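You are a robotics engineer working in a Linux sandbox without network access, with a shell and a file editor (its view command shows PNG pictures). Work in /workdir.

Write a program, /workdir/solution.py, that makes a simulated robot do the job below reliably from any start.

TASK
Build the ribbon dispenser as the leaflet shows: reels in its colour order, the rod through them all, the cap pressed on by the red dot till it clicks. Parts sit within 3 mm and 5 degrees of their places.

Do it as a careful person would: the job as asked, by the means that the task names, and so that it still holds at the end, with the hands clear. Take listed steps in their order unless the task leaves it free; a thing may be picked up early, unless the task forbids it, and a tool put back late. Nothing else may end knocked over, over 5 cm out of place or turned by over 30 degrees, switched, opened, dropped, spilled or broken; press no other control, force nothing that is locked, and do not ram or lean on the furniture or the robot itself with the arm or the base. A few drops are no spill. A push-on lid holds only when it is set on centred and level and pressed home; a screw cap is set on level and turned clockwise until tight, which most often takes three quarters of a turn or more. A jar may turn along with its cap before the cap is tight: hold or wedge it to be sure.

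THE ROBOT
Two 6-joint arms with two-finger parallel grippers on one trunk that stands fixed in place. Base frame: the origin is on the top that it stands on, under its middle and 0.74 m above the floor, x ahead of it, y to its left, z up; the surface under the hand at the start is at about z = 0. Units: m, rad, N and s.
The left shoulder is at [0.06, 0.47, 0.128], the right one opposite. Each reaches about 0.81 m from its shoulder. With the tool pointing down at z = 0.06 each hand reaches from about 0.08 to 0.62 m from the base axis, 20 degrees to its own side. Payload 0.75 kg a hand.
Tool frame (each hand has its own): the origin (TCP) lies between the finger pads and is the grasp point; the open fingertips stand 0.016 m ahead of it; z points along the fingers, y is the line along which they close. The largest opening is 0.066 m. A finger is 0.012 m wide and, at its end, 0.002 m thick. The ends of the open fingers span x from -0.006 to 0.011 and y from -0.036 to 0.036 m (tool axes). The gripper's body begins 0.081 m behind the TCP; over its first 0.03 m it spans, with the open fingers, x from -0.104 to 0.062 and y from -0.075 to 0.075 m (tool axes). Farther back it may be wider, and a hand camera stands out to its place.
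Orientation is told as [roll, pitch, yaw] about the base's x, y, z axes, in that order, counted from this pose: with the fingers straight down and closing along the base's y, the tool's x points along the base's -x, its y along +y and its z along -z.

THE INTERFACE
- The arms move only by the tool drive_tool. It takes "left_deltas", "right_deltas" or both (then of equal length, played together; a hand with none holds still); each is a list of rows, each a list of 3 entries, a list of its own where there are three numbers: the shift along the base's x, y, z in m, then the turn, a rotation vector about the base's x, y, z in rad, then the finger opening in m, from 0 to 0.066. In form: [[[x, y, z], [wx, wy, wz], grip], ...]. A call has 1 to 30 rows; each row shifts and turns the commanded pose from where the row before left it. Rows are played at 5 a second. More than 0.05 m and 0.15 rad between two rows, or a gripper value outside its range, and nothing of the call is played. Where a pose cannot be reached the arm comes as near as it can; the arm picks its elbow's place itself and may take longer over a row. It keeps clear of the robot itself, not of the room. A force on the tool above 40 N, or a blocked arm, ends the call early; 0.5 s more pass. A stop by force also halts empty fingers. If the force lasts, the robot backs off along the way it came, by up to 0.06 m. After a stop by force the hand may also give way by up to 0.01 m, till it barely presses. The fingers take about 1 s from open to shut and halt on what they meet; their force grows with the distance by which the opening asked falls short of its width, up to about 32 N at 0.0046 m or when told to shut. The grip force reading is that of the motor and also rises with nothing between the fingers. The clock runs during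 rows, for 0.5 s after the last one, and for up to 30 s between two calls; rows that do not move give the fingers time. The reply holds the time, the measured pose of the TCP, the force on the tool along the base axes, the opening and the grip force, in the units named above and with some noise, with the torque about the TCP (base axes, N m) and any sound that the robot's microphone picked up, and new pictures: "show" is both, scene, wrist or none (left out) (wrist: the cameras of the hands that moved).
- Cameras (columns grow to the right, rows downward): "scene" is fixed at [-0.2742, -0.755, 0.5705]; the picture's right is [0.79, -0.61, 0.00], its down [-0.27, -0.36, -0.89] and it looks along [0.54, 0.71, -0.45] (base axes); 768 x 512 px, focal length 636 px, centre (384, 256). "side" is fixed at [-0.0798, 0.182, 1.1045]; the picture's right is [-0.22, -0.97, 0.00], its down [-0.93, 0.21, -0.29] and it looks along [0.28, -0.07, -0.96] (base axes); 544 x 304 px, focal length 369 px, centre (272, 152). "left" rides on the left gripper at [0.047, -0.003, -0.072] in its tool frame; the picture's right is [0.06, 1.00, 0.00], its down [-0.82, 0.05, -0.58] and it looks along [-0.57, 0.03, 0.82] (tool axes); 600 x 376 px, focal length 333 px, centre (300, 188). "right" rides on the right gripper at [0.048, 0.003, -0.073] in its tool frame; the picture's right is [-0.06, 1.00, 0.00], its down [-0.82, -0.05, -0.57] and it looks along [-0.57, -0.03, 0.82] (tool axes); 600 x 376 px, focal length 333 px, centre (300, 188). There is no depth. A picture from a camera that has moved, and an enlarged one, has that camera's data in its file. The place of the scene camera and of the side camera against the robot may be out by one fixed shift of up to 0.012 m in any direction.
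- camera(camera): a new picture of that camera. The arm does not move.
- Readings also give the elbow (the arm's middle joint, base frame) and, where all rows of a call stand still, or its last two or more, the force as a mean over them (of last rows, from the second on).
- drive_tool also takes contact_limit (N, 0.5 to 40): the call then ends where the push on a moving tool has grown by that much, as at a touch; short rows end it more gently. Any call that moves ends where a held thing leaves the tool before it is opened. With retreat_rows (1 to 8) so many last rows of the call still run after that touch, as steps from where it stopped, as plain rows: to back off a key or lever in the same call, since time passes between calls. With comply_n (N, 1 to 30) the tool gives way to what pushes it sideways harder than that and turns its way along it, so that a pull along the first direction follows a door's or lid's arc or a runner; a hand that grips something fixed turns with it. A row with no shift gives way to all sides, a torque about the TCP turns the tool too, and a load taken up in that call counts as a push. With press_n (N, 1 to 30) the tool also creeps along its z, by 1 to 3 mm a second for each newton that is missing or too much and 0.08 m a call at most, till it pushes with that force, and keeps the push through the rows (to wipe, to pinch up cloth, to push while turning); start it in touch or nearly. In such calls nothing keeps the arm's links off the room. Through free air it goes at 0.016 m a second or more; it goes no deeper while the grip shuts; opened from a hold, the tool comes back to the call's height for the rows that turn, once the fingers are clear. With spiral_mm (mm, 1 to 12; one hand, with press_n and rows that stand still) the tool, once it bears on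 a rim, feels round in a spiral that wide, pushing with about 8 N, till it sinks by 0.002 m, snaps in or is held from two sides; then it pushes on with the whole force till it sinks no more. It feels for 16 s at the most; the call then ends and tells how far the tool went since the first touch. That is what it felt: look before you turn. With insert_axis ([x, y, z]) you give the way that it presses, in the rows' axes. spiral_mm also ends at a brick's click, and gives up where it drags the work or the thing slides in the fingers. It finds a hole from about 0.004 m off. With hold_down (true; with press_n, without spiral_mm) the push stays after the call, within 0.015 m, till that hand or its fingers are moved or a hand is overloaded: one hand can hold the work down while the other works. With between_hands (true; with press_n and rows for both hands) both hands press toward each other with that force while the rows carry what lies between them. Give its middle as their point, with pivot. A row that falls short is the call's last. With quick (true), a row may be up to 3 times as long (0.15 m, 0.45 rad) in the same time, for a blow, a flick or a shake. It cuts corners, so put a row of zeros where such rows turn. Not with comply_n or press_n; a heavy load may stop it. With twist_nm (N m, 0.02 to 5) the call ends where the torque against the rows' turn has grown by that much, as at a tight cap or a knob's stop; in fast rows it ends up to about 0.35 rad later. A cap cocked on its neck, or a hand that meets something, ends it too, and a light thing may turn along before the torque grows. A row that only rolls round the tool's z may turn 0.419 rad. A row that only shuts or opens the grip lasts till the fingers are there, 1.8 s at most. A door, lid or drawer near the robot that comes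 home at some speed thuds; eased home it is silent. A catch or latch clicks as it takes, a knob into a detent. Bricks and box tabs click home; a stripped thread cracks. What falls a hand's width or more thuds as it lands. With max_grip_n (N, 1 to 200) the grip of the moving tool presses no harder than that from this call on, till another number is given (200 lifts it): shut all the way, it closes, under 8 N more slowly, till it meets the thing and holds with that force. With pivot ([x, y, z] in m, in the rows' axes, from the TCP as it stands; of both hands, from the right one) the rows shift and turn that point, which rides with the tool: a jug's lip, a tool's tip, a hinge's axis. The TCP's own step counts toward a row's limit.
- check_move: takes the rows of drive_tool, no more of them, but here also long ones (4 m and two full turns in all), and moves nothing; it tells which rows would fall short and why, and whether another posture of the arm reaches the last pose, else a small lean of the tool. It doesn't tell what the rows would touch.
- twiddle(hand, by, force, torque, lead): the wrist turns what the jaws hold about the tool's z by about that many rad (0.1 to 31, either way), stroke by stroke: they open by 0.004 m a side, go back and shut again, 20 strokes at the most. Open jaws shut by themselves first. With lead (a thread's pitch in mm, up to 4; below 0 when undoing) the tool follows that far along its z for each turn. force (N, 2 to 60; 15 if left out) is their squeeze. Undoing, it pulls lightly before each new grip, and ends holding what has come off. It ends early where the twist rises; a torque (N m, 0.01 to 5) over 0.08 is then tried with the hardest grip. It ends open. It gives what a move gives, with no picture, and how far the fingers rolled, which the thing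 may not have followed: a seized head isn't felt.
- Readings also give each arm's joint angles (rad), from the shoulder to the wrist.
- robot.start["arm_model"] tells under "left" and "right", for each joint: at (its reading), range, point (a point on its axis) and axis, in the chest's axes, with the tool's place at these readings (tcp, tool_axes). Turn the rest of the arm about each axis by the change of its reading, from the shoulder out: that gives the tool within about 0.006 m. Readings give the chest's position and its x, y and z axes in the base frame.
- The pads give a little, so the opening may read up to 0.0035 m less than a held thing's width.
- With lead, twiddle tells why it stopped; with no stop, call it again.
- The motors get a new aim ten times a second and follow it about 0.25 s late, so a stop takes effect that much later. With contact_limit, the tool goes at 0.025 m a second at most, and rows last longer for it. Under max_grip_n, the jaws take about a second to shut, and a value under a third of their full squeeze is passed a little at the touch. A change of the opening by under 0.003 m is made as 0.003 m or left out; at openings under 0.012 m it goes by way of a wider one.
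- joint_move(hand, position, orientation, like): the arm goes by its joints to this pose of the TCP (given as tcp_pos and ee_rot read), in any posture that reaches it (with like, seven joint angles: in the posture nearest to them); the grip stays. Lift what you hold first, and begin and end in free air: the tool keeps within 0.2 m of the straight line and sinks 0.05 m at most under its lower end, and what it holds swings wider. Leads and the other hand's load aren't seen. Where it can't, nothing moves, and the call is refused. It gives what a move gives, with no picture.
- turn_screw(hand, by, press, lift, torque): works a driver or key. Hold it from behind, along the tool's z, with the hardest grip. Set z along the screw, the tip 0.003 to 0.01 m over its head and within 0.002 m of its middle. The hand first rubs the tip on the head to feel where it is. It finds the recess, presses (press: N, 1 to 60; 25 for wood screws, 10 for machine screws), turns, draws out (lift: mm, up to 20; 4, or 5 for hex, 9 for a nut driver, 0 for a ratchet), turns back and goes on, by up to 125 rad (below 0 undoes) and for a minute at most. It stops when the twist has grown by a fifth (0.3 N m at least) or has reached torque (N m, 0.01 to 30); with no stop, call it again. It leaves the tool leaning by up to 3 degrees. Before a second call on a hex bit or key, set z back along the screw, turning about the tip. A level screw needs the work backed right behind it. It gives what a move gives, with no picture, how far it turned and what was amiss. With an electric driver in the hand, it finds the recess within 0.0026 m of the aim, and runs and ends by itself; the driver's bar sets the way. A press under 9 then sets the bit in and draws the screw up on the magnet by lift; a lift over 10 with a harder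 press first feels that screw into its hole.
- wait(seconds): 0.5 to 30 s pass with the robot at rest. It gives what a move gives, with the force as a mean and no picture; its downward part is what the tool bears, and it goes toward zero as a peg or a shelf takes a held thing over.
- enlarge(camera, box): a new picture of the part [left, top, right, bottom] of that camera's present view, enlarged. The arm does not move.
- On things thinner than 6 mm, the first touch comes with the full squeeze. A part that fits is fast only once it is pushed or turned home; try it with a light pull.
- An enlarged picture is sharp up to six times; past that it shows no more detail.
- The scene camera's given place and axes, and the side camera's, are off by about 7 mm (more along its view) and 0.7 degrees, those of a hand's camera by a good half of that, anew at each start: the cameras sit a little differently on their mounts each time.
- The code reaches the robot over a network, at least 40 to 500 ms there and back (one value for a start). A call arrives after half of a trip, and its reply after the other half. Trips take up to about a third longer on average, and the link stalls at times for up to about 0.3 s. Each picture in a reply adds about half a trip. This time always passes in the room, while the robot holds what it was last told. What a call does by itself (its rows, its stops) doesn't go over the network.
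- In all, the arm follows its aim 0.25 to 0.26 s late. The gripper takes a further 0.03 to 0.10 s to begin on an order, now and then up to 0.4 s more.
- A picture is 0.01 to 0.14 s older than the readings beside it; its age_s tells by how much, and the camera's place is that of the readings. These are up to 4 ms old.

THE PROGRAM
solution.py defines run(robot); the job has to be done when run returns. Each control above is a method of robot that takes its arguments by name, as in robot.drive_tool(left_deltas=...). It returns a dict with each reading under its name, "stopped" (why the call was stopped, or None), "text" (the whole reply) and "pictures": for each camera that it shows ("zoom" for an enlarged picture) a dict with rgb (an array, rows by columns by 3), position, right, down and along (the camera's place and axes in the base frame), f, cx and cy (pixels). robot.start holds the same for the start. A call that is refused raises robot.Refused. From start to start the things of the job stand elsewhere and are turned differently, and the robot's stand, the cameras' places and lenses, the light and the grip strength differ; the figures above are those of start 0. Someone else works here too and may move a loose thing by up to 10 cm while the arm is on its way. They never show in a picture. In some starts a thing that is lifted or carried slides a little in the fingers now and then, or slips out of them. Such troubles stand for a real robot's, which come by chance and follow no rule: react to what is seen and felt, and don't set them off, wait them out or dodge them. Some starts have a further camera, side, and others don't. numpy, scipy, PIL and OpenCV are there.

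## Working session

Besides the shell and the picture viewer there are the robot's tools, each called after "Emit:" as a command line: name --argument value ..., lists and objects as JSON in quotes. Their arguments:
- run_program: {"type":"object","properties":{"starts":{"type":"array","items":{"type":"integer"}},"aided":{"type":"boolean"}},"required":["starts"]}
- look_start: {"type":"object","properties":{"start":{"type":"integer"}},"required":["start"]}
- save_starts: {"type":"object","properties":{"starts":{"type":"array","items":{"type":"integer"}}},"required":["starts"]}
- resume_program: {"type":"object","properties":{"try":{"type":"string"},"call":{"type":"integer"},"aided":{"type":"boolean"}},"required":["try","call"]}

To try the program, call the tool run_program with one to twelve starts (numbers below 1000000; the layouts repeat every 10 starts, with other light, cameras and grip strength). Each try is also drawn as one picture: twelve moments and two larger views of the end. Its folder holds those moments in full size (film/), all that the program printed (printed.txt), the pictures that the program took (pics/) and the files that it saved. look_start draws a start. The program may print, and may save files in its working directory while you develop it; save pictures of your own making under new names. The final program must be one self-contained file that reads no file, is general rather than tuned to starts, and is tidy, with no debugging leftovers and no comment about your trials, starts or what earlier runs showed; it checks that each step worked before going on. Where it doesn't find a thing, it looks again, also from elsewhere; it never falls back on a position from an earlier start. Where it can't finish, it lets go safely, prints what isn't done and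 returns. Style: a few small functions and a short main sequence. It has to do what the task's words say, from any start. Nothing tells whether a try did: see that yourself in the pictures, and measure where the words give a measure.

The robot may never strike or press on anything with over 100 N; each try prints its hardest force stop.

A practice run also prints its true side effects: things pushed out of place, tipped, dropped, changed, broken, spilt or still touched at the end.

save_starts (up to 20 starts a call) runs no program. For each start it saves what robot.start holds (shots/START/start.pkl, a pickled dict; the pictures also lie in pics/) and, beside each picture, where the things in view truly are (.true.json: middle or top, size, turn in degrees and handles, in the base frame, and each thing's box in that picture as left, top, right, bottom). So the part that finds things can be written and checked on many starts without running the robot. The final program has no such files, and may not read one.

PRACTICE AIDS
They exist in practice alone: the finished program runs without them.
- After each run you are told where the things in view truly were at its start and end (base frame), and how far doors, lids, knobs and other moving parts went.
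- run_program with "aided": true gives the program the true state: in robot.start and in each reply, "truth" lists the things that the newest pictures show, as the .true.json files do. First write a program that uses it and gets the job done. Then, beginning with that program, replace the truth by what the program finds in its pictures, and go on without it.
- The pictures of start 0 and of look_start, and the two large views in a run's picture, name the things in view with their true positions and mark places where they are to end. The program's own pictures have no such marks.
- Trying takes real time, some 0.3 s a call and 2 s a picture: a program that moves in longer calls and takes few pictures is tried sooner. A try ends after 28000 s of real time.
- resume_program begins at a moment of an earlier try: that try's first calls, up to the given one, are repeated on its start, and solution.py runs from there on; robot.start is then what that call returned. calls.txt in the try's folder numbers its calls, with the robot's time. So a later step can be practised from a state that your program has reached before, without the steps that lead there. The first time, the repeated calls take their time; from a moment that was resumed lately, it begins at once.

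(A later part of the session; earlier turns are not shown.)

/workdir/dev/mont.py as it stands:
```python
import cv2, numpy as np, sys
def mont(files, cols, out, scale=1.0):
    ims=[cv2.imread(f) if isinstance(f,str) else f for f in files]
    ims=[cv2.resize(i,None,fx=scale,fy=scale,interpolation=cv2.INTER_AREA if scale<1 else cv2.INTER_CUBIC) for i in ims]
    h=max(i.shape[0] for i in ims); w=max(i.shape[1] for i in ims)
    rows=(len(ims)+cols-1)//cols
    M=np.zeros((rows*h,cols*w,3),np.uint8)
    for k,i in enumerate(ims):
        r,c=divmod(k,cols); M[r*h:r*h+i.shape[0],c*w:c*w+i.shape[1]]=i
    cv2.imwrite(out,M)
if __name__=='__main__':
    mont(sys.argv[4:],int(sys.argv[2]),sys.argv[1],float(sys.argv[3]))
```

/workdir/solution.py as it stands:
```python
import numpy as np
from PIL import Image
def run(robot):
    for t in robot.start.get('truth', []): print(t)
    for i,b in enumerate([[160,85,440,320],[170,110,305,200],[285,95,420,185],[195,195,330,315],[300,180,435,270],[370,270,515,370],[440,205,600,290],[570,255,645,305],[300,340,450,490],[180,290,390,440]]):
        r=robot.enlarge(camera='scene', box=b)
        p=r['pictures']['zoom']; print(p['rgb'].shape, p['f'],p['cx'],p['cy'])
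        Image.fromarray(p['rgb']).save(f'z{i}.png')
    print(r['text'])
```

View /workdir/dev/m1.png

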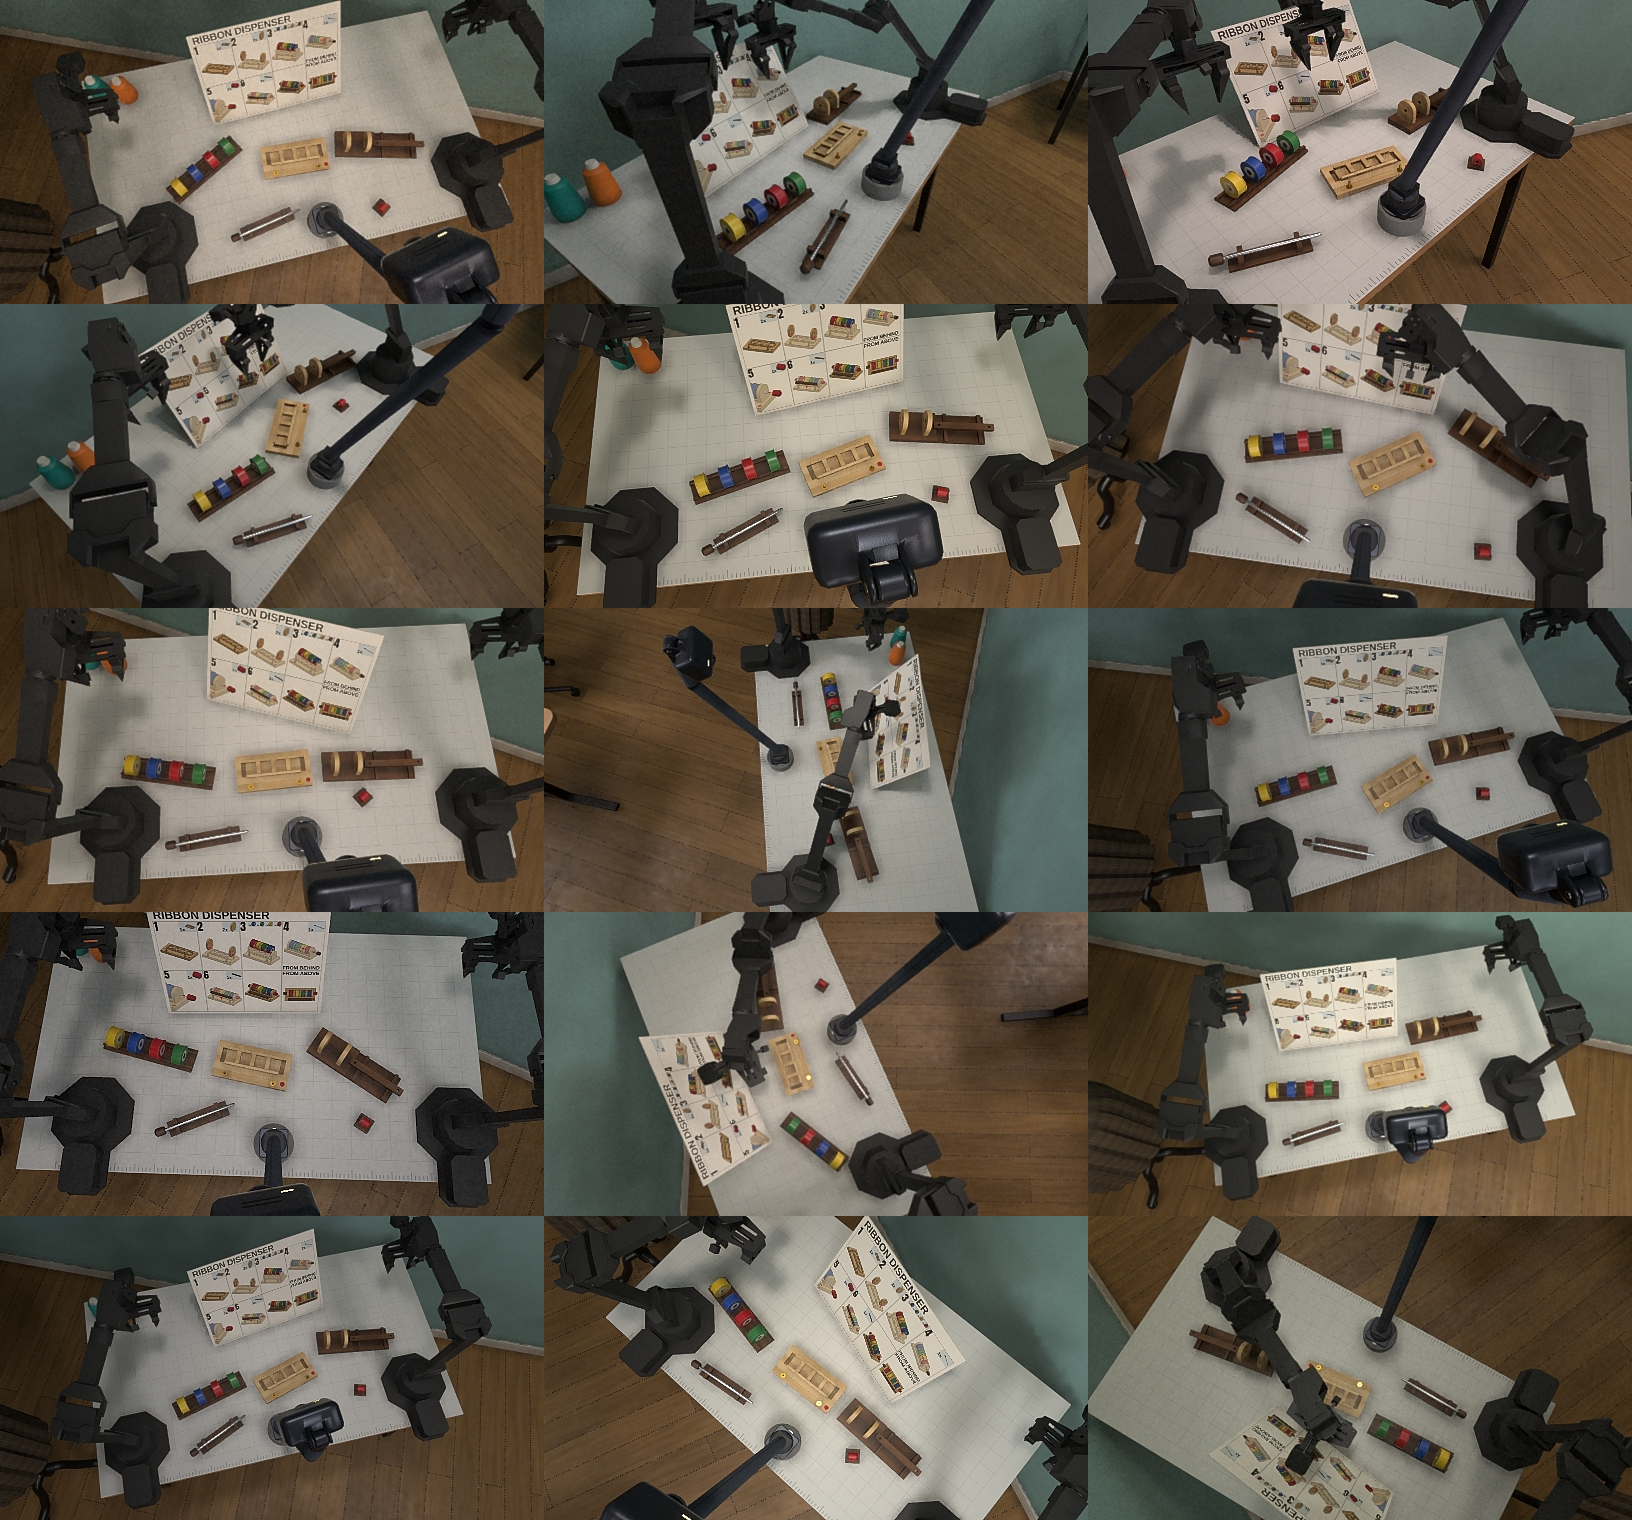

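Emit:
run_program --starts '[4]' --aided true

```text
start 4: the program ran to its end; ended at 8 s after 10 calls; force stops 0; side effects: none; picture: runs/002_start4/film.png
truly, at the start (base frame, m): dispenser base middle [0.173, -0.049, 0.018], turned -73.0 degrees; dispenser cheek middle [0.267, -0.218, 0.043], turned -98.0 degrees; dispenser cheek middle [0.258, -0.277, 0.043], turned -98.0 degrees; red satin reel middle [0.178, 0.183, 0.038], turned -75.0 degrees; yellow satin reel middle [0.147, 0.3, 0.038], turned -75.0 degrees; green satin reel middle [0.193, 0.125, 0.038], turned -75.0 degrees; blue satin reel middle [0.162, 0.241, 0.038], turned -75.0 degrees; guide bar middle [0.244, -0.376, 0.024], turned -98.0 degrees; reel rod middle [0.028, 0.206, 0.024], turned 24.0 degrees; red rod cap middle [0.075, -0.286, 0.02], turned 73.0 degrees; parts board middle [0.253, -0.312, 0.009], turned -98.0 degrees; orange overlock cone middle [0.53, 0.455, 0.051], turned -90.0 degrees; reel cradle middle [0.17, 0.212, 0.008], turned -75.0 degrees; teal overlock cone middle [0.55, 0.53, 0.051], turned -90.0 degrees; cap rest middle [0.075, -0.286, 0.006], turned -107.0 degrees
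truly, at the end (base frame, m): dispenser base middle [0.173, -0.049, 0.018], turned -73.0 degrees; dispenser cheek middle [0.267, -0.218, 0.043], turned -98.0 degrees; dispenser cheek middle [0.258, -0.277, 0.043], turned -98.0 degrees; red satin reel middle [0.178, 0.183, 0.038], turned -75.0 degrees; yellow satin reel middle [0.147, 0.3, 0.038], turned -75.0 degrees; green satin reel middle [0.193, 0.125, 0.038], turned -75.0 degrees; blue satin reel middle [0.162, 0.241, 0.038], turned -75.0 degrees; guide bar middle [0.244, -0.376, 0.024], turned -98.0 degrees; reel rod middle [0.028, 0.206, 0.024], turned 24.0 degrees; red rod cap middle [0.075, -0.286, 0.02], turned 73.0 degrees; parts board middle [0.253, -0.312, 0.009], turned -98.0 degrees; orange overlock cone middle [0.53, 0.455, 0.051], turned -90.0 degrees; reel cradle middle [0.17, 0.212, 0.008], turned -75.0 degrees; teal overlock cone middle [0.55, 0.53, 0.051], turned -90.0 degrees; cap rest middle [0.075, -0.286, 0.006], turned -107.0 degrees
[0.173, -0.049, 0.018], 'size': [0.2, 0.1, 0.035], 'yaw': -73.0, 'tilt': 0, 'foot_top_z': [0.0, 0.035]}
{'name': 'dispenser cheek', 'centre': [0.267, -0.218, 0.043], 'size': [0.012, 0.056, 0.069], 'yaw': -98.0, 'tilt': 0, 'foot_top_z': [0.008, 0.077]}
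{'name': 'dispenser cheek', 'centre': [0.258, -0.277, 0.043], 'size': [0.012, 0.056, 0.069], 'yaw': -98.0, 'tilt': 0, 'foot_top_z': [0.008, 0.077]}
{'name': 'red satin reel', 'centre': [0.178, 0.183, 0.038], 'size': [0.024, 0.056, 0.056], 'yaw': -75.0, 'tilt': 0, 'foot_top_z': [0.01, 0.066]}
{'name': 'yellow satin reel', 'centre': [0.147, 0.3, 0.038], 'size': [0.024, 0.056, 0.056], 'yaw': -75.0, 'tilt': 0, 'foot_top_z': [0.01, 0.066]}
{'name': 'green satin reel', 'centre': [0.193, 0.125, 0.038], 'size': [0.024, 0.056, 0.056], 'yaw': -75.0, 'tilt': 0, 'foot_top_z': [0.01, 0.066]}
{'name': 'blue satin reel', 'centre': [0.162, 0.241, 0.038], 'size': [0.024, 0.056, 0.056], 'yaw': -75.0, 'tilt': 0, 'foot_top_z': [0.01, 0.066]}
{'name': 'guide bar', 'centre': [0.244, -0.376, 0.024], 'size': [0.156, 0.018, 0.012], 'yaw': -98.0, 'tilt': 0, 'foot_top_z': [0.018, 0.03]}
{'name': 'reel rod', 'centre': [0.028, 0.206, 0.024], 'size': [0.022, 0.022, 0.213], 'yaw': 24.0, 'tilt': 90, 'foot_top_z': [0.011, 0.037]}
{'name': 'red rod cap', 'centre': [0.075, -0.286, 0.02], 'size': [0.022, 0.022, 0.025], 'yaw': 73.0, 'tilt': 90, 'foot_top_z': [0.009, 0.031]}
{'name': 'parts board', 'centre': [0.253, -0.312, 0.009], 'size': [0.25, 0.08, 0.018], 'yaw': -98.0, 'tilt': 0, 'foot_top_z': [0.0, 0.018]}
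{'name': 'orange overlock cone', 'centre': [0.53, 0.455, 0.051], 'size': [0.066, 0.066, 0.101], 'yaw': -90.0, 'tilt': 0, 'foot_top_z': [0.0, 0.101]}
{'name': 'reel cradle', 'centre': [0.17, 0.212, 0.008], 'size': [0.25, 0.064, 0.016], 'yaw': -75.0, 'tilt': 0, 'foot_top_z': [0.0, 0.016]}
{'name': 'teal overlock cone', 'centre': [0.55, 0.53, 0.051], 'size': [0.066, 0.066, 0.101], 'yaw': -90.0, 'tilt': 0, 'foot_top_z': [0.0, 0.101]}
{'name': 'cap rest', 'centre': [0.075, -0.286, 0.006], 'size': [0.04, 0.04, 0.012], 'yaw': -107.0, 'tilt': 0, 'foot_top_z': [0.0, 0.013]}
(512, 768, 3) 1527.5 567.0 372.6
(512, 768, 3) 3988.5 1217.4 830.6
(512, 768, 3) 3988.5 563.2 915.9
(512, 768, 3) 2991.4 902.4 260.3
(512, 768, 3) 3988.5 477.9 432.4
(512, 768, 3) 3589.7 84.5 -71.7
(512, 768, 3) 3365.3 -268.8 296.8
(512, 768, 3) 7179.3 -1904.6 10.2
(512, 768, 3) 2393.1 414.7 -286.7
(512, 768, 3) 2393.1 721.9 -116.1
3.41 times; it has an f, cx and cy of its own
```

```bash
cd /workdir; ls runs/002_start4 runs/002_start4/*/ | head -80; cat runs/002_start4/calls.txt; python3 dev/mont.py dev/m1.png 2 1 runs/002_start4/z{1,2,3,4}.png;  python3 dev/mont.py dev/m2.png 2 1 runs/002_start4/z{5,6,7,8,9,0}.png
```

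```text
runs/002_start4:
calls.txt
film
film.png
pics
printed.txt
solution.py
z0.png
z1.png
z2.png
z3.png
z4.png
z5.png
z6.png
z7.png
z8.png
z9.png

runs/002_start4/film/:
00_0s.png
01_0s.png
02_0s.png
03_6s.png
04_6s.png
05_6s.png
06_6s.png
07_6s.png
08_6s.png
09_8s.png
10_8s.png
11_8s.png

runs/002_start4/pics/:
000_left.json
000_left.png
000_right.json
000_right.png
000_scene.json
000_scene.png
000_side.json
000_side.png
001_zoom.json
001_zoom.png
002_zoom.json
002_zoom.png
003_zoom.json
003_zoom.png
004_zoom.json
004_zoom.png
005_zoom.json
005_zoom.png
006_zoom.json
006_zoom.png
007_zoom.json
007_zoom.png
008_zoom.json
008_zoom.png
010_zoom.json
010_zoom.png
011_zoom.json
011_zoom.png
1 0.2 s enlarge
2 1.0 s enlarge
3 1.8 s enlarge
4 2.6 s enlarge
5 3.3 s enlarge
6 4.1 s enlarge
7 4.9 s enlarge
8 5.7 s enlarge
9 6.5 s enlarge
10 7.3 s enlarge
```

View /workdir/dev/m1.png

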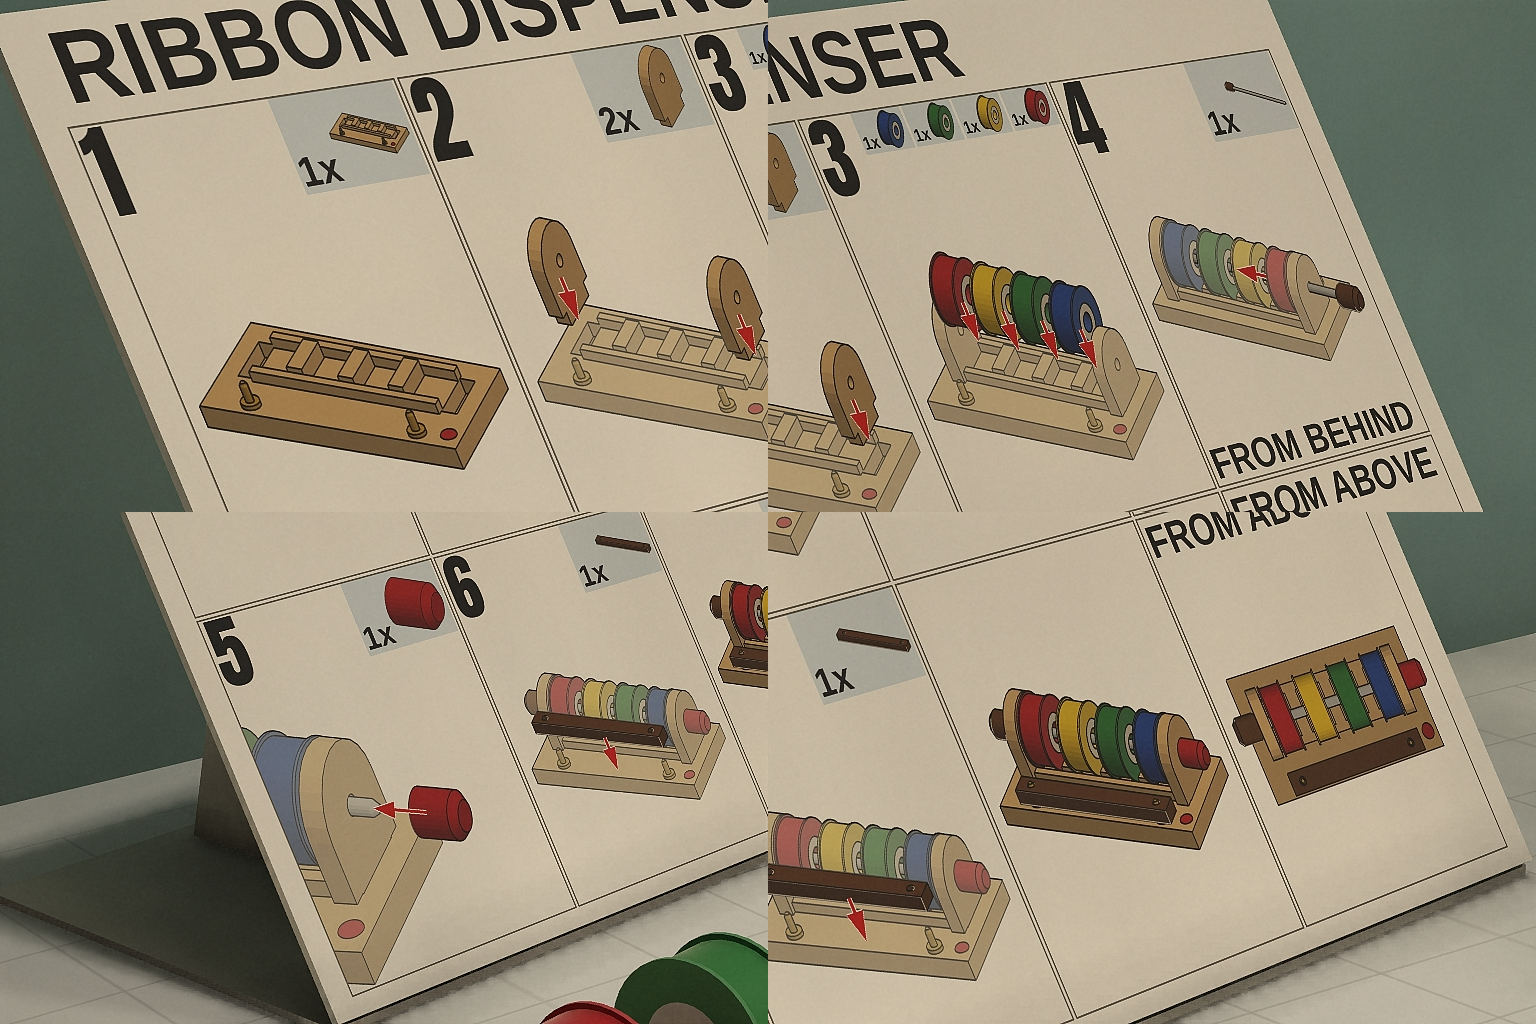

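View /workdir/dev/m2.png

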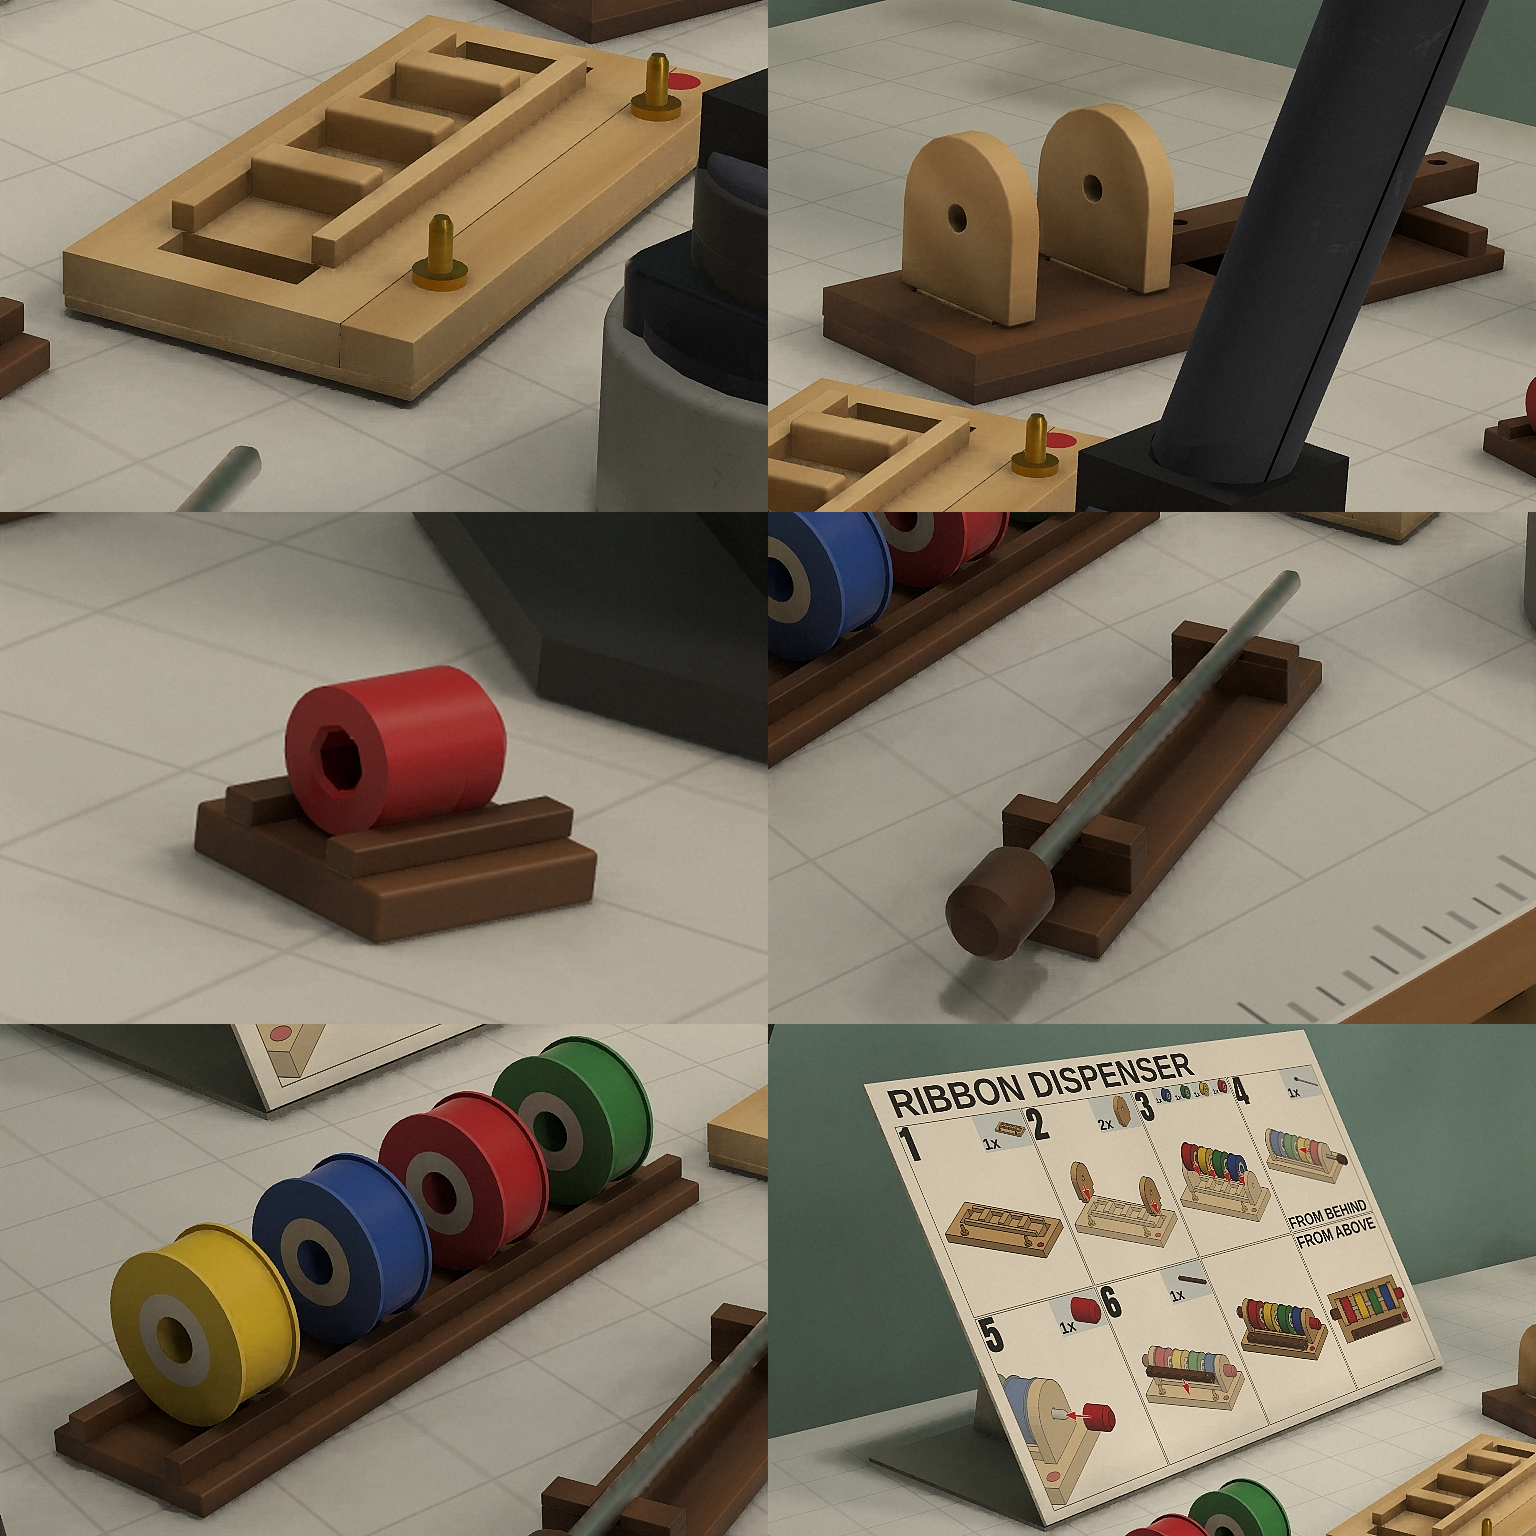

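View /workdir/runs/002_start4/film.png

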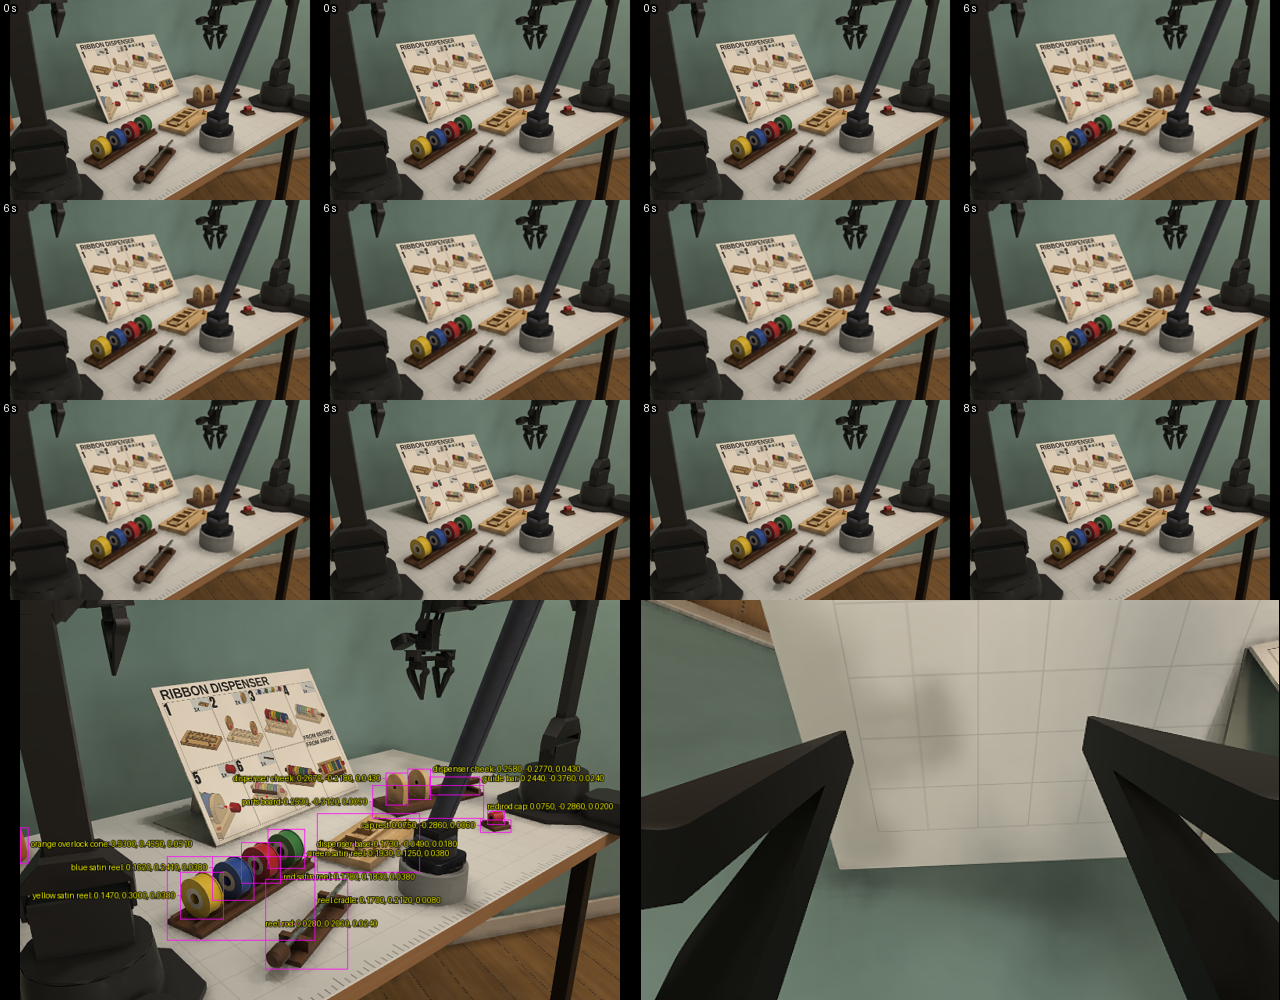

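```bash
cd /workdir; cat > dev/exlib.py <<'E'
import numpy as np, pickle, time
from scipy.spatial.transform import Rotation as Rot
R0=np.diag([-1.,1,-1])
def rpy(r,p,y): return Rot.from_euler('xyz',[r,p,y]).as_matrix()@R0
def deg(r,p,y): return rpy(*np.radians([r,p,y]))
class Ex:
    def __init__(s,robot):
        s.r=robot; s.last=robot.start; s.log=[]
        s.cmd={h:[np.array(robot.start[h+'_tcp_pos']),rpy(*robot.start[h+'_ee_rot'])] for h in('left','right')}
        s.grip={h:0.066 for h in('left','right')}
    def meas(s,h): return np.array(s.last[h+'_tcp_pos']),rpy(*s.last[h+'_ee_rot'])
    def go(s,h,p=None,R=None,g=None,step=0.03,hold=2,quiet=False,**kw):
        p0,Ra=s.cmd[h]; p=p0 if p is None else np.array(p,float); R=Ra if R is None else R
        if g is not None: s.grip[h]=g
        w=Rot.from_matrix(R@Ra.T).as_rotvec(); d=p-p0
        n=max(1,int(np.ceil(max(np.linalg.norm(d)/step,np.linalg.norm(w)/0.12))))
        rows=[[(d/n).tolist(),(w/n).tolist(),s.grip[h]]]*n+[[[0,0,0],[0,0,0],s.grip[h]]]*hold
        for i in range(0,len(rows),30):
            s.last=s.r.drive_tool(**{h+'_deltas':rows[i:i+30]},**kw)
        s.cmd[h]=[p,R]
        pm,Rm=s.meas(h)
        if not quiet: print(h,'t',s.last['time_s'],'cmd',p.round(4),'err',((pm-p)*1e3).round(1),'rot',np.degrees(Rot.from_matrix(Rm@R.T).as_rotvec()).round(2),'F',s.last[h+'_force'],'op',s.last[h+'_opening'],s.last['stopped'])
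    def shot(s,cam,name,box=None):
        r=s.r.camera(camera=cam) if box is None else s.r.enlarge(camera=cam,box=box)
        p=r['pictures'][cam if box is None else 'zoom']
        pickle.dump(dict(pic=p,read={k:v for k,v in s.last.items() if k!='pictures'},truth=r.get('truth'),cam=cam,box=box,text=r['text']),open(name+'.pkl','wb'))
        return p
E
cat dev/exlib.py > solution.py; cat >> solution.py <<'E'
def run(robot):
    e=Ex(robot)
    T={t['name']:t for t in robot.start['truth']}
    b=np.array(T['dispenser base']['centre'])
    e.go('right',[0.25,-0.3,0.2],deg(0,0,0)); print(e.last['text'])
    e.go('right',[b[0],b[1],0.15],deg(0,0,17)); e.shot('right','a0')
    e.go('right',[b[0]-0.03,b[1],0.12],deg(0,0,17)); e.shot('right','a1'); e.shot('right','a1z',[150,50,450,238])
    e.go('right',[b[0]-0.0,b[1],0.12],deg(0,25,17)); e.shot('right','a2'); e.shot('right','a2z',[150,50,450,238])
    e.go('right',[b[0],b[1]-0.07,0.12],deg(0,0,107)); e.shot('right','a3'); e.shot('right','a3z',[150,50,450,238])
    e.go('right',[b[0]+0.02,b[1]-0.06,0.08],deg(0,0,17)); e.shot('right','a4')
    p=e.cmd['right'][0].copy()
    for ax in range(3):
        for sg in [1]*6+[-1]*8+[1]*2:
            p[ax]+=0.001*sg; e.go('right',p.copy(),hold=1)
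    e.shot('right','a5')
    for g in [0.05,0.03,0.012,0.0]:
        e.go('right',g=g,hold=5); e.shot('right','g%d'%(g*1000))
    e.go('right',[0.2,-0.25,0.15],deg(0,0,-8),g=0.066); e.shot('right','c0')
    e.go('right',[0.21,-0.36,0.12],deg(0,0,-8)); e.shot('right','c1')
    e.go('right',[0.075,-0.286,0.10],deg(0,0,73)); e.shot('right','c2')
    e.go('left',[0.15,0.21,0.15],deg(0,0,15)); e.shot('left','r0')
    e.go('left',[0.0,0.25,0.12],deg(0,0,-66)); e.shot('left','r1')
    e.shot('scene','s0')
    print(e.last['text'])
E
```

```text
(no output)
```

Emit:
run_program --starts '[4]' --aided true

```text
start 4: the program ran to its end; ended at 115 s after 82 calls; force stops 0; side effects: none; picture: runs/003_start4/film.png
truly, at the start (base frame, m): dispenser base middle [0.173, -0.049, 0.018], turned -73.0 degrees; dispenser cheek middle [0.267, -0.218, 0.043], turned -98.0 degrees; dispenser cheek middle [0.258, -0.277, 0.043], turned -98.0 degrees; red satin reel middle [0.178, 0.183, 0.038], turned -75.0 degrees; yellow satin reel middle [0.147, 0.3, 0.038], turned -75.0 degrees; green satin reel middle [0.193, 0.125, 0.038], turned -75.0 degrees; blue satin reel middle [0.162, 0.241, 0.038], turned -75.0 degrees; guide bar middle [0.244, -0.376, 0.024], turned -98.0 degrees; reel rod middle [0.028, 0.206, 0.024], turned 24.0 degrees; red rod cap middle [0.075, -0.286, 0.02], turned 73.0 degrees; parts board middle [0.253, -0.312, 0.009], turned -98.0 degrees; orange overlock cone middle [0.53, 0.455, 0.051], turned -90.0 degrees; reel cradle middle [0.17, 0.212, 0.008], turned -75.0 degrees; teal overlock cone middle [0.55, 0.53, 0.051], turned -90.0 degrees; cap rest middle [0.075, -0.286, 0.006], turned -107.0 degrees
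truly, at the end (base frame, m): dispenser base middle [0.173, -0.049, 0.018], turned -73.0 degrees; dispenser cheek middle [0.267, -0.218, 0.043], turned -98.0 degrees; dispenser cheek middle [0.258, -0.277, 0.043], turned -98.0 degrees; red satin reel middle [0.178, 0.183, 0.038], turned -75.0 degrees; yellow satin reel middle [0.147, 0.3, 0.038], turned -75.0 degrees; green satin reel middle [0.193, 0.125, 0.038], turned -75.0 degrees; blue satin reel middle [0.162, 0.241, 0.038], turned -75.0 degrees; guide bar middle [0.244, -0.376, 0.024], turned -98.0 degrees; reel rod middle [0.028, 0.206, 0.024], turned 24.0 degrees; red rod cap middle [0.075, -0.286, 0.02], turned 73.0 degrees; cap rest middle [0.075, -0.286, 0.006], turned -107.0 degrees; rod rest middle [0.031, 0.202, 0.012], turned -66.0 degrees; parts board middle [0.253, -0.312, 0.009], turned -98.0 degrees; reel cradle middle [0.17, 0.212, 0.008], turned -75.0 degrees
] op 0.0661 None
right t 79.1 cmd [ 0.193 -0.109  0.08 ] err [-1.1 -1.9 -1.7] rot [-0.7  -0.45  0.02] F [1.4, 4.1, 1.2] op 0.0661 None
right t 80.4 cmd [ 0.193 -0.109  0.079] err [-1.1 -2.  -0.9] rot [-0.7  -0.45  0.02] F [0.6, 4.3, 2.8] op 0.0661 None
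right t 81.7 cmd [ 0.193 -0.109  0.078] err [-0.9 -1.6 -0.1] rot [-0.52 -0.46  0.02] F [1.3, 4.8, 2.2] op 0.0661 None
right t 83.0 cmd [ 0.193 -0.109  0.079] err [-1.1 -1.7 -1.4] rot [-0.63 -0.49  0.01] F [2.7, 5.1, 1.8] op 0.0661 None
right t 84.3 cmd [ 0.193 -0.109  0.08 ] err [-1.1 -1.9 -2.5] rot [-0.63 -0.49  0.01] F [0.4, 2.6, 0.0] op 0.0661 None
right t 87.1 cmd [ 0.193 -0.109  0.08 ] err [-1.  -2.2 -2.6] rot [-0.63 -0.49  0.01] F [0.8, 3.3, 0.1] op 0.0499 None
right t 90.0 cmd [ 0.193 -0.109  0.08 ] err [-1.1 -2.4 -3. ] rot [-0.63 -0.49  0.01] F [0.1, 3.1, 0.2] op 0.0299 None
right t 92.9 cmd [ 0.193 -0.109  0.08 ] err [-0.8 -2.6 -3. ] rot [-0.66 -0.38  0.02] F [-1.4, -0.8, -0.6] op 0.0119 None
right t 95.7 cmd [ 0.193 -0.109  0.08 ] err [-0.6 -2.5 -2.9] rot [-0.66 -0.38  0.02] F [-0.5, -0.9, -1.0] op 0.0 None
right t 98.8 cmd [ 0.2  -0.25  0.15] err [-1.1  2.6 -1.3] rot [-1.15 -0.37  0.6 ] F [3.9, 9.4, 1.6] op 0.0661 None
right t 101.5 cmd [ 0.21 -0.36  0.12] err [-2.1 -0.3  3.8] rot [-0.87 -0.4  -0.08] F [5.2, 6.4, 3.8] op 0.0661 None
right t 105.7 cmd [ 0.075 -0.286  0.1  ] err [ 1.1 -5.8  2.3] rot [ 0.26 -0.14 -0.18] F [-0.3, -6.6, -1.9] op 0.0661 None
left t 109.6 cmd [0.15 0.21 0.15] err [-1.6  1.3  3.8] rot [-0.01 -0.83  0.01] F [0.1, 1.2, 5.5] op 0.0661 None
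left t 113.9 cmd [0.   0.25 0.12] err [-0.4 -0.4 -1.3] rot [ 0.43 -0.25  0.28] F [-1.6, -7.1, 0.9] op 0.0661 None
time_s: 113.9
left_tcp_pos: [-0.0004, 0.2496, 0.1187]
left_ee_rot: [0.007, 0.005, -1.147]
left_force: [-1.6, -7.1, 0.9]
left_mean force: [-1.83, -8.06, 1.42]
left_moment: [0.03, -0.05, 0.04]
left_opening: 0.0661
left_gripper_force: 0.0
left_joint angles: [1.838, -0.354, 0.0, 2.307, -0.002, 1.199, 0.691]
left_elbow: [0.0731, 0.5169, 0.43]
right_tcp_pos: [0.076, -0.2899, 0.1033]
right_ee_rot: [0.0, -0.01, 1.27]
right_force: [-0.3, -3.5, 0.2]
right_mean force: [-0.13, -4.37, -0.4]
right_moment: [-0.14, -0.02, -0.01]
right_opening: 0.0661
right_gripper_force: 0.1
right_joint angles: [1.485, -0.524, 0.0, 2.487, -0.003, 1.169, 0.215]
right_elbow: [0.0521, -0.568, 0.4179]
left joints allow a turn about the tool's z of: [3.665, -2.269]
chest position: [0.0, 0.0001, 0.128]
chest axes: [[1.0, 0.0, 0.0], [0.0, 1.0, 0.0], [0.0, 0.0, 1.0]]
```

```bash
cd /workdir; cut -c1-130 runs/003_start4/printed.txt | grep '^right t' | head -58; cat > dev/pk.py <<'E'
import pickle,cv2,sys,numpy as np
sys.path.insert(0,'/workdir/dev')
from mont import mont
def load(f): return pickle.load(open(f,'rb'))
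def bgr(f):
    im=np.ascontiguousarray(load(f)['pic']['rgb'][...,::-1]); cv2.putText(im,f.split('/')[-1][:-4],(3,14),0,0.5,(0,255,255),1); return im
if __name__=='__main__':
    mont([bgr(f) for f in sys.argv[4:]],int(sys.argv[2]),sys.argv[1],float(sys.argv[3]))
E
python3 dev/pk.py dev/m1.png 3 1 runs/003_start4/{a0,a1,a2,a3,a4,g30,g0,c0,c1,c2,r0,r1}.pkl
```

```text
right t 2.7 cmd [ 0.25 -0.3   0.2 ] err [2.1 0.3 1.4] rot [-0.69  0.17 -0.11] F [7.9, 5.8, 4.0] op 0.0661 None
right t 5.8 cmd [ 0.173 -0.049  0.15 ] err [ 0.3 -2.2 -0.6] rot [-0.62 -0.73 -0.22] F [-2.6, -12.8, -4.9] op 0.0661 None
right t 8.1 cmd [ 0.143 -0.049  0.12 ] err [ 0.5 -0.8  1.5] rot [-0.35 -0.82 -0.22] F [1.3, 5.3, 4.4] op 0.0661 None
right t 11.4 cmd [ 0.173 -0.049  0.12 ] err [-1.  -2.6 -0.5] rot [-0.66 -0.7   0.11] F [-5.4, -12.0, -0.8] op 0.0661 None
right t 16.7 cmd [ 0.173 -0.119  0.12 ] err [ 0.4 -1.3 -6.2] rot [-1.06  1.12 -0.21] F [3.7, 11.7, 0.1] op 0.0661 None
right t 22.0 cmd [ 0.193 -0.109  0.08 ] err [-3.  -2.1  1.8] rot [-0.26 -0.5   0.42] F [-2.0, -5.6, 1.4] op 0.0661 None
right t 23.8 cmd [ 0.194 -0.109  0.08 ] err [-3.  -2.   1.7] rot [-0.26 -0.5   0.3 ] F [-3.0, -6.1, -0.4] op 0.0661 None
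right t 25.1 cmd [ 0.195 -0.109  0.08 ] err [-3.5 -2.2  1.9] rot [-0.27 -0.5   0.07] F [-3.7, -6.7, -0.4] op 0.0661 None
right t 26.4 cmd [ 0.196 -0.109  0.08 ] err [-3.3 -2.4  0.8] rot [-0.41 -0.42  0.02] F [-4.6, -9.3, 0.8] op 0.0661 None
right t 27.7 cmd [ 0.197 -0.109  0.08 ] err [-4.1 -2.1  0.9] rot [-0.38 -0.53 -0.04] F [-3.6, -8.3, -0.4] op 0.0661 None
right t 28.9 cmd [ 0.198 -0.109  0.08 ] err [-3.1 -2.5  0.7] rot [-0.38 -0.53 -0.04] F [-4.0, -8.7, 0.0] op 0.0661 None
right t 30.2 cmd [ 0.199 -0.109  0.08 ] err [-3.9 -2.3  0.8] rot [-0.38 -0.53 -0.04] F [-4.1, -7.2, -0.1] op 0.0661 None
right t 31.5 cmd [ 0.198 -0.109  0.08 ] err [-2.8 -2.1  0.9] rot [-0.38 -0.53 -0.04] F [-4.2, -7.0, -1.1] op 0.0661 None
right t 32.8 cmd [ 0.197 -0.109  0.08 ] err [-1.7 -1.9  1. ] rot [-0.27 -0.5  -0.04] F [-1.2, -2.3, 0.3] op 0.0661 None
right t 34.1 cmd [ 0.196 -0.109  0.08 ] err [-0.7 -1.9  0.9] rot [-0.27 -0.5  -0.04] F [0.2, -1.3, 1.8] op 0.0661 None
right t 35.4 cmd [ 0.195 -0.109  0.08 ] err [-0.5 -1.8  0.6] rot [-0.38 -0.53  0.07] F [1.4, 0.5, 1.9] op 0.0661 None
right t 36.6 cmd [ 0.194 -0.109  0.08 ] err [-0.6 -1.5  0.5] rot [-0.38 -0.53  0.07] F [3.0, 4.8, 3.1] op 0.0661 None
right t 37.9 cmd [ 0.193 -0.109  0.08 ] err [-0.7 -1.4  0.1] rot [-0.38 -0.53  0.07] F [3.1, 4.4, 3.5] op 0.0661 None
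right t 39.2 cmd [ 0.192 -0.109  0.08 ] err [ 0.1 -1.6 -0.2] rot [-0.38 -0.53  0.07] F [2.1, 3.2, 2.3] op 0.0661 None
right t 40.6 cmd [ 0.191 -0.109  0.08 ] err [ 0.3 -1.7 -0.4] rot [-0.52 -0.46  0.07] F [1.7, 4.6, 2.4] op 0.0661 None
right t 41.8 cmd [ 0.192 -0.109  0.08 ] err [-0.8 -1.8 -0.5] rot [-0.52 -0.46  0.07] F [-1.0, 0.5, 0.8] op 0.0661 None
right t 43.1 cmd [ 0.193 -0.109  0.08 ] err [-1.8 -1.9 -0.6] rot [-0.52 -0.46  0.07] F [-0.9, 0.6, 0.7] op 0.0661 None
right t 44.4 cmd [ 0.193 -0.108  0.08 ] err [-1.7 -2.9 -0.6] rot [-0.46 -0.44  0.02] F [-0.9, -2.0, -0.3] op 0.0661 None
right t 45.7 cmd [ 0.193 -0.107  0.08 ] err [-1.6 -3.8 -0.5] rot [-0.46 -0.44  0.02] F [-3.6, -7.1, -1.2] op 0.0661 None
right t 47.0 cmd [ 0.193 -0.106  0.08 ] err [-1.5 -3.5  0.5] rot [-0.38 -0.53  0.02] F [-2.8, -10.0, -1.9] op 0.0661 None
right t 48.3 cmd [ 0.193 -0.105  0.08 ] err [-1.7 -4.1  0. ] rot [-0.43 -0.55  0.07] F [-3.0, -11.3, -1.1] op 0.0661 None
right t 49.6 cmd [ 0.193 -0.104  0.08 ] err [-1.7 -4.8  0.3] rot [-0.43 -0.55  0.01] F [-2.6, -11.2, -1.1] op 0.0661 None
right t 50.8 cmd [ 0.193 -0.103  0.08 ] err [-1.4 -4.2  0.2] rot [-0.38 -0.53  0.07] F [-3.1, -11.7, -1.2] op 0.0661 None
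right t 52.1 cmd [ 0.193 -0.104  0.08 ] err [-1.4 -2.9  0.4] rot [-0.34 -0.64  0.07] F [-0.8, -7.1, 0.5] op 0.0661 None
right t 53.4 cmd [ 0.193 -0.105  0.08 ] err [-1.5 -1.8  0.3] rot [-0.34 -0.64  0.07] F [1.0, 1.0, 1.8] op 0.0661 None
right t 54.7 cmd [ 0.193 -0.106  0.08 ] err [-1.6 -1.   0.1] rot [-0.38 -0.53  0.07] F [1.0, 2.4, 0.9] op 0.0661 None
right t 56.0 cmd [ 0.193 -0.107  0.08 ] err [-2.  -1.2 -1.3] rot [-0.52 -0.46  0.13] F [1.7, 6.2, 2.9] op 0.0661 None
right t 57.3 cmd [ 0.193 -0.108  0.08 ] err [-2.  -0.5 -1.6] rot [-0.63 -0.49  0.13] F [1.5, 6.1, 2.4] op 0.0661 None
right t 58.6 cmd [ 0.193 -0.109  0.08 ] err [-1.5 -0.6 -2.1] rot [-0.7  -0.45  0.02] F [2.0, 8.0, 2.2] op 0.0661 None
right t 59.9 cmd [ 0.193 -0.11   0.08 ] err [-1.6 -0.3 -2.7] rot [-0.81 -0.49  0.02] F [1.8, 8.2, 1.0] op 0.0661 None
right t 61.1 cmd [ 0.193 -0.111  0.08 ] err [-1.7 -0.7 -3.8] rot [-0.99 -0.3   0.02] F [2.2, 8.5, 1.0] op 0.0661 None
right t 62.4 cmd [ 0.193 -0.11   0.08 ] err [-1.7 -1.9 -3.9] rot [-0.99 -0.3   0.02] F [0.7, 3.2, -0.6] op 0.0661 None
right t 63.7 cmd [ 0.193 -0.109  0.08 ] err [-1.6 -2.9 -3.8] rot [-0.99 -0.3   0.02] F [-0.6, -3.3, -1.5] op 0.0661 None
right t 65.0 cmd [ 0.193 -0.109  0.081] err [-1.5 -2.7 -4.6] rot [-0.95 -0.41  0.02] F [-0.2, -1.9, -1.1] op 0.0661 None
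right t 66.3 cmd [ 0.193 -0.109  0.082] err [-1.5 -2.8 -5.5] rot [-0.99 -0.3   0.02] F [1.2, -0.4, -2.3] op 0.0661 None
right t 67.6 cmd [ 0.193 -0.109  0.083] err [-1.7 -3.3 -6.2] rot [-1.15 -0.35  0.02] F [-0.5, -0.6, -3.1] op 0.0661 None
right t 68.8 cmd [ 0.193 -0.109  0.084] err [-1.7 -3.2 -7. ] rot [-1.1  -0.34  0.02] F [-0.4, 1.2, -2.4] op 0.0661 None
right t 70.1 cmd [ 0.193 -0.109  0.085] err [-1.8 -3.6 -7.8] rot [-1.18 -0.24  0.02] F [1.0, 4.1, -2.6] op 0.0661 None
right t 71.4 cmd [ 0.193 -0.109  0.086] err [-2.3 -4.3 -8.5] rot [-1.38 -0.18  0.02] F [0.5, 0.5, -3.3] op 0.0661 None
right t 72.7 cmd [ 0.193 -0.109  0.085] err [-2.3 -4.2 -7.2] rot [-1.27 -0.15  0.02] F [0.4, 0.9, -3.5] op 0.0661 None
right t 74.0 cmd [ 0.193 -0.109  0.084] err [-2.2 -4.1 -6. ] rot [-1.27 -0.15  0.02] F [-0.1, 0.5, -2.3] op 0.0661 None
right t 75.3 cmd [ 0.193 -0.109  0.083] err [-2.2 -3.8 -5. ] rot [-1.24 -0.26  0.02] F [0.2, -1.0, -0.7] op 0.0661 None
right t 76.5 cmd [ 0.193 -0.109  0.082] err [-2.  -3.4 -3.9] rot [-1.15 -0.35  0.02] F [-0.4, 2.1, 0.7] op 0.0661 None
right t 77.8 cmd [ 0.193 -0.109  0.081] err [-1.8 -2.7 -2.8] rot [-1.04 -0.32  0.02] F [0.8, 1.2, -0.6] op 0.0661 None
right t 79.1 cmd [ 0.193 -0.109  0.08 ] err [-1.1 -1.9 -1.7] rot [-0.7  -0.45  0.02] F [1.4, 4.1, 1.2] op 0.0661 None
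right t 80.4 cmd [ 0.193 -0.109  0.079] err [-1.1 -2.  -0.9] rot [-0.7  -0.45  0.02] F [0.6, 4.3, 2.8] op 0.0661 None
right t 81.7 cmd [ 0.193 -0.109  0.078] err [-0.9 -1.6 -0.1] rot [-0.52 -0.46  0.02] F [1.3, 4.8, 2.2] op 0.0661 None
right t 83.0 cmd [ 0.193 -0.109  0.079] err [-1.1 -1.7 -1.4] rot [-0.63 -0.49  0.01] F [2.7, 5.1, 1.8] op 0.0661 None
right t 84.3 cmd [ 0.193 -0.109  0.08 ] err [-1.1 -1.9 -2.5] rot [-0.63 -0.49  0.01] F [0.4, 2.6, 0.0] op 0.0661 None
right t 87.1 cmd [ 0.193 -0.109  0.08 ] err [-1.  -2.2 -2.6] rot [-0.63 -0.49  0.01] F [0.8, 3.3, 0.1] op 0.0499 None
right t 90.0 cmd [ 0.193 -0.109  0.08 ] err [-1.1 -2.4 -3. ] rot [-0.63 -0.49  0.01] F [0.1, 3.1, 0.2] op 0.0299 None
right t 92.9 cmd [ 0.193 -0.109  0.08 ] err [-0.8 -2.6 -3. ] rot [-0.66 -0.38  0.02] F [-1.4, -0.8, -0.6] op 0.0119 None
right t 95.7 cmd [ 0.193 -0.109  0.08 ] err [-0.6 -2.5 -2.9] rot [-0.66 -0.38  0.02] F [-0.5, -0.9, -1.0] op 0.0 None
```

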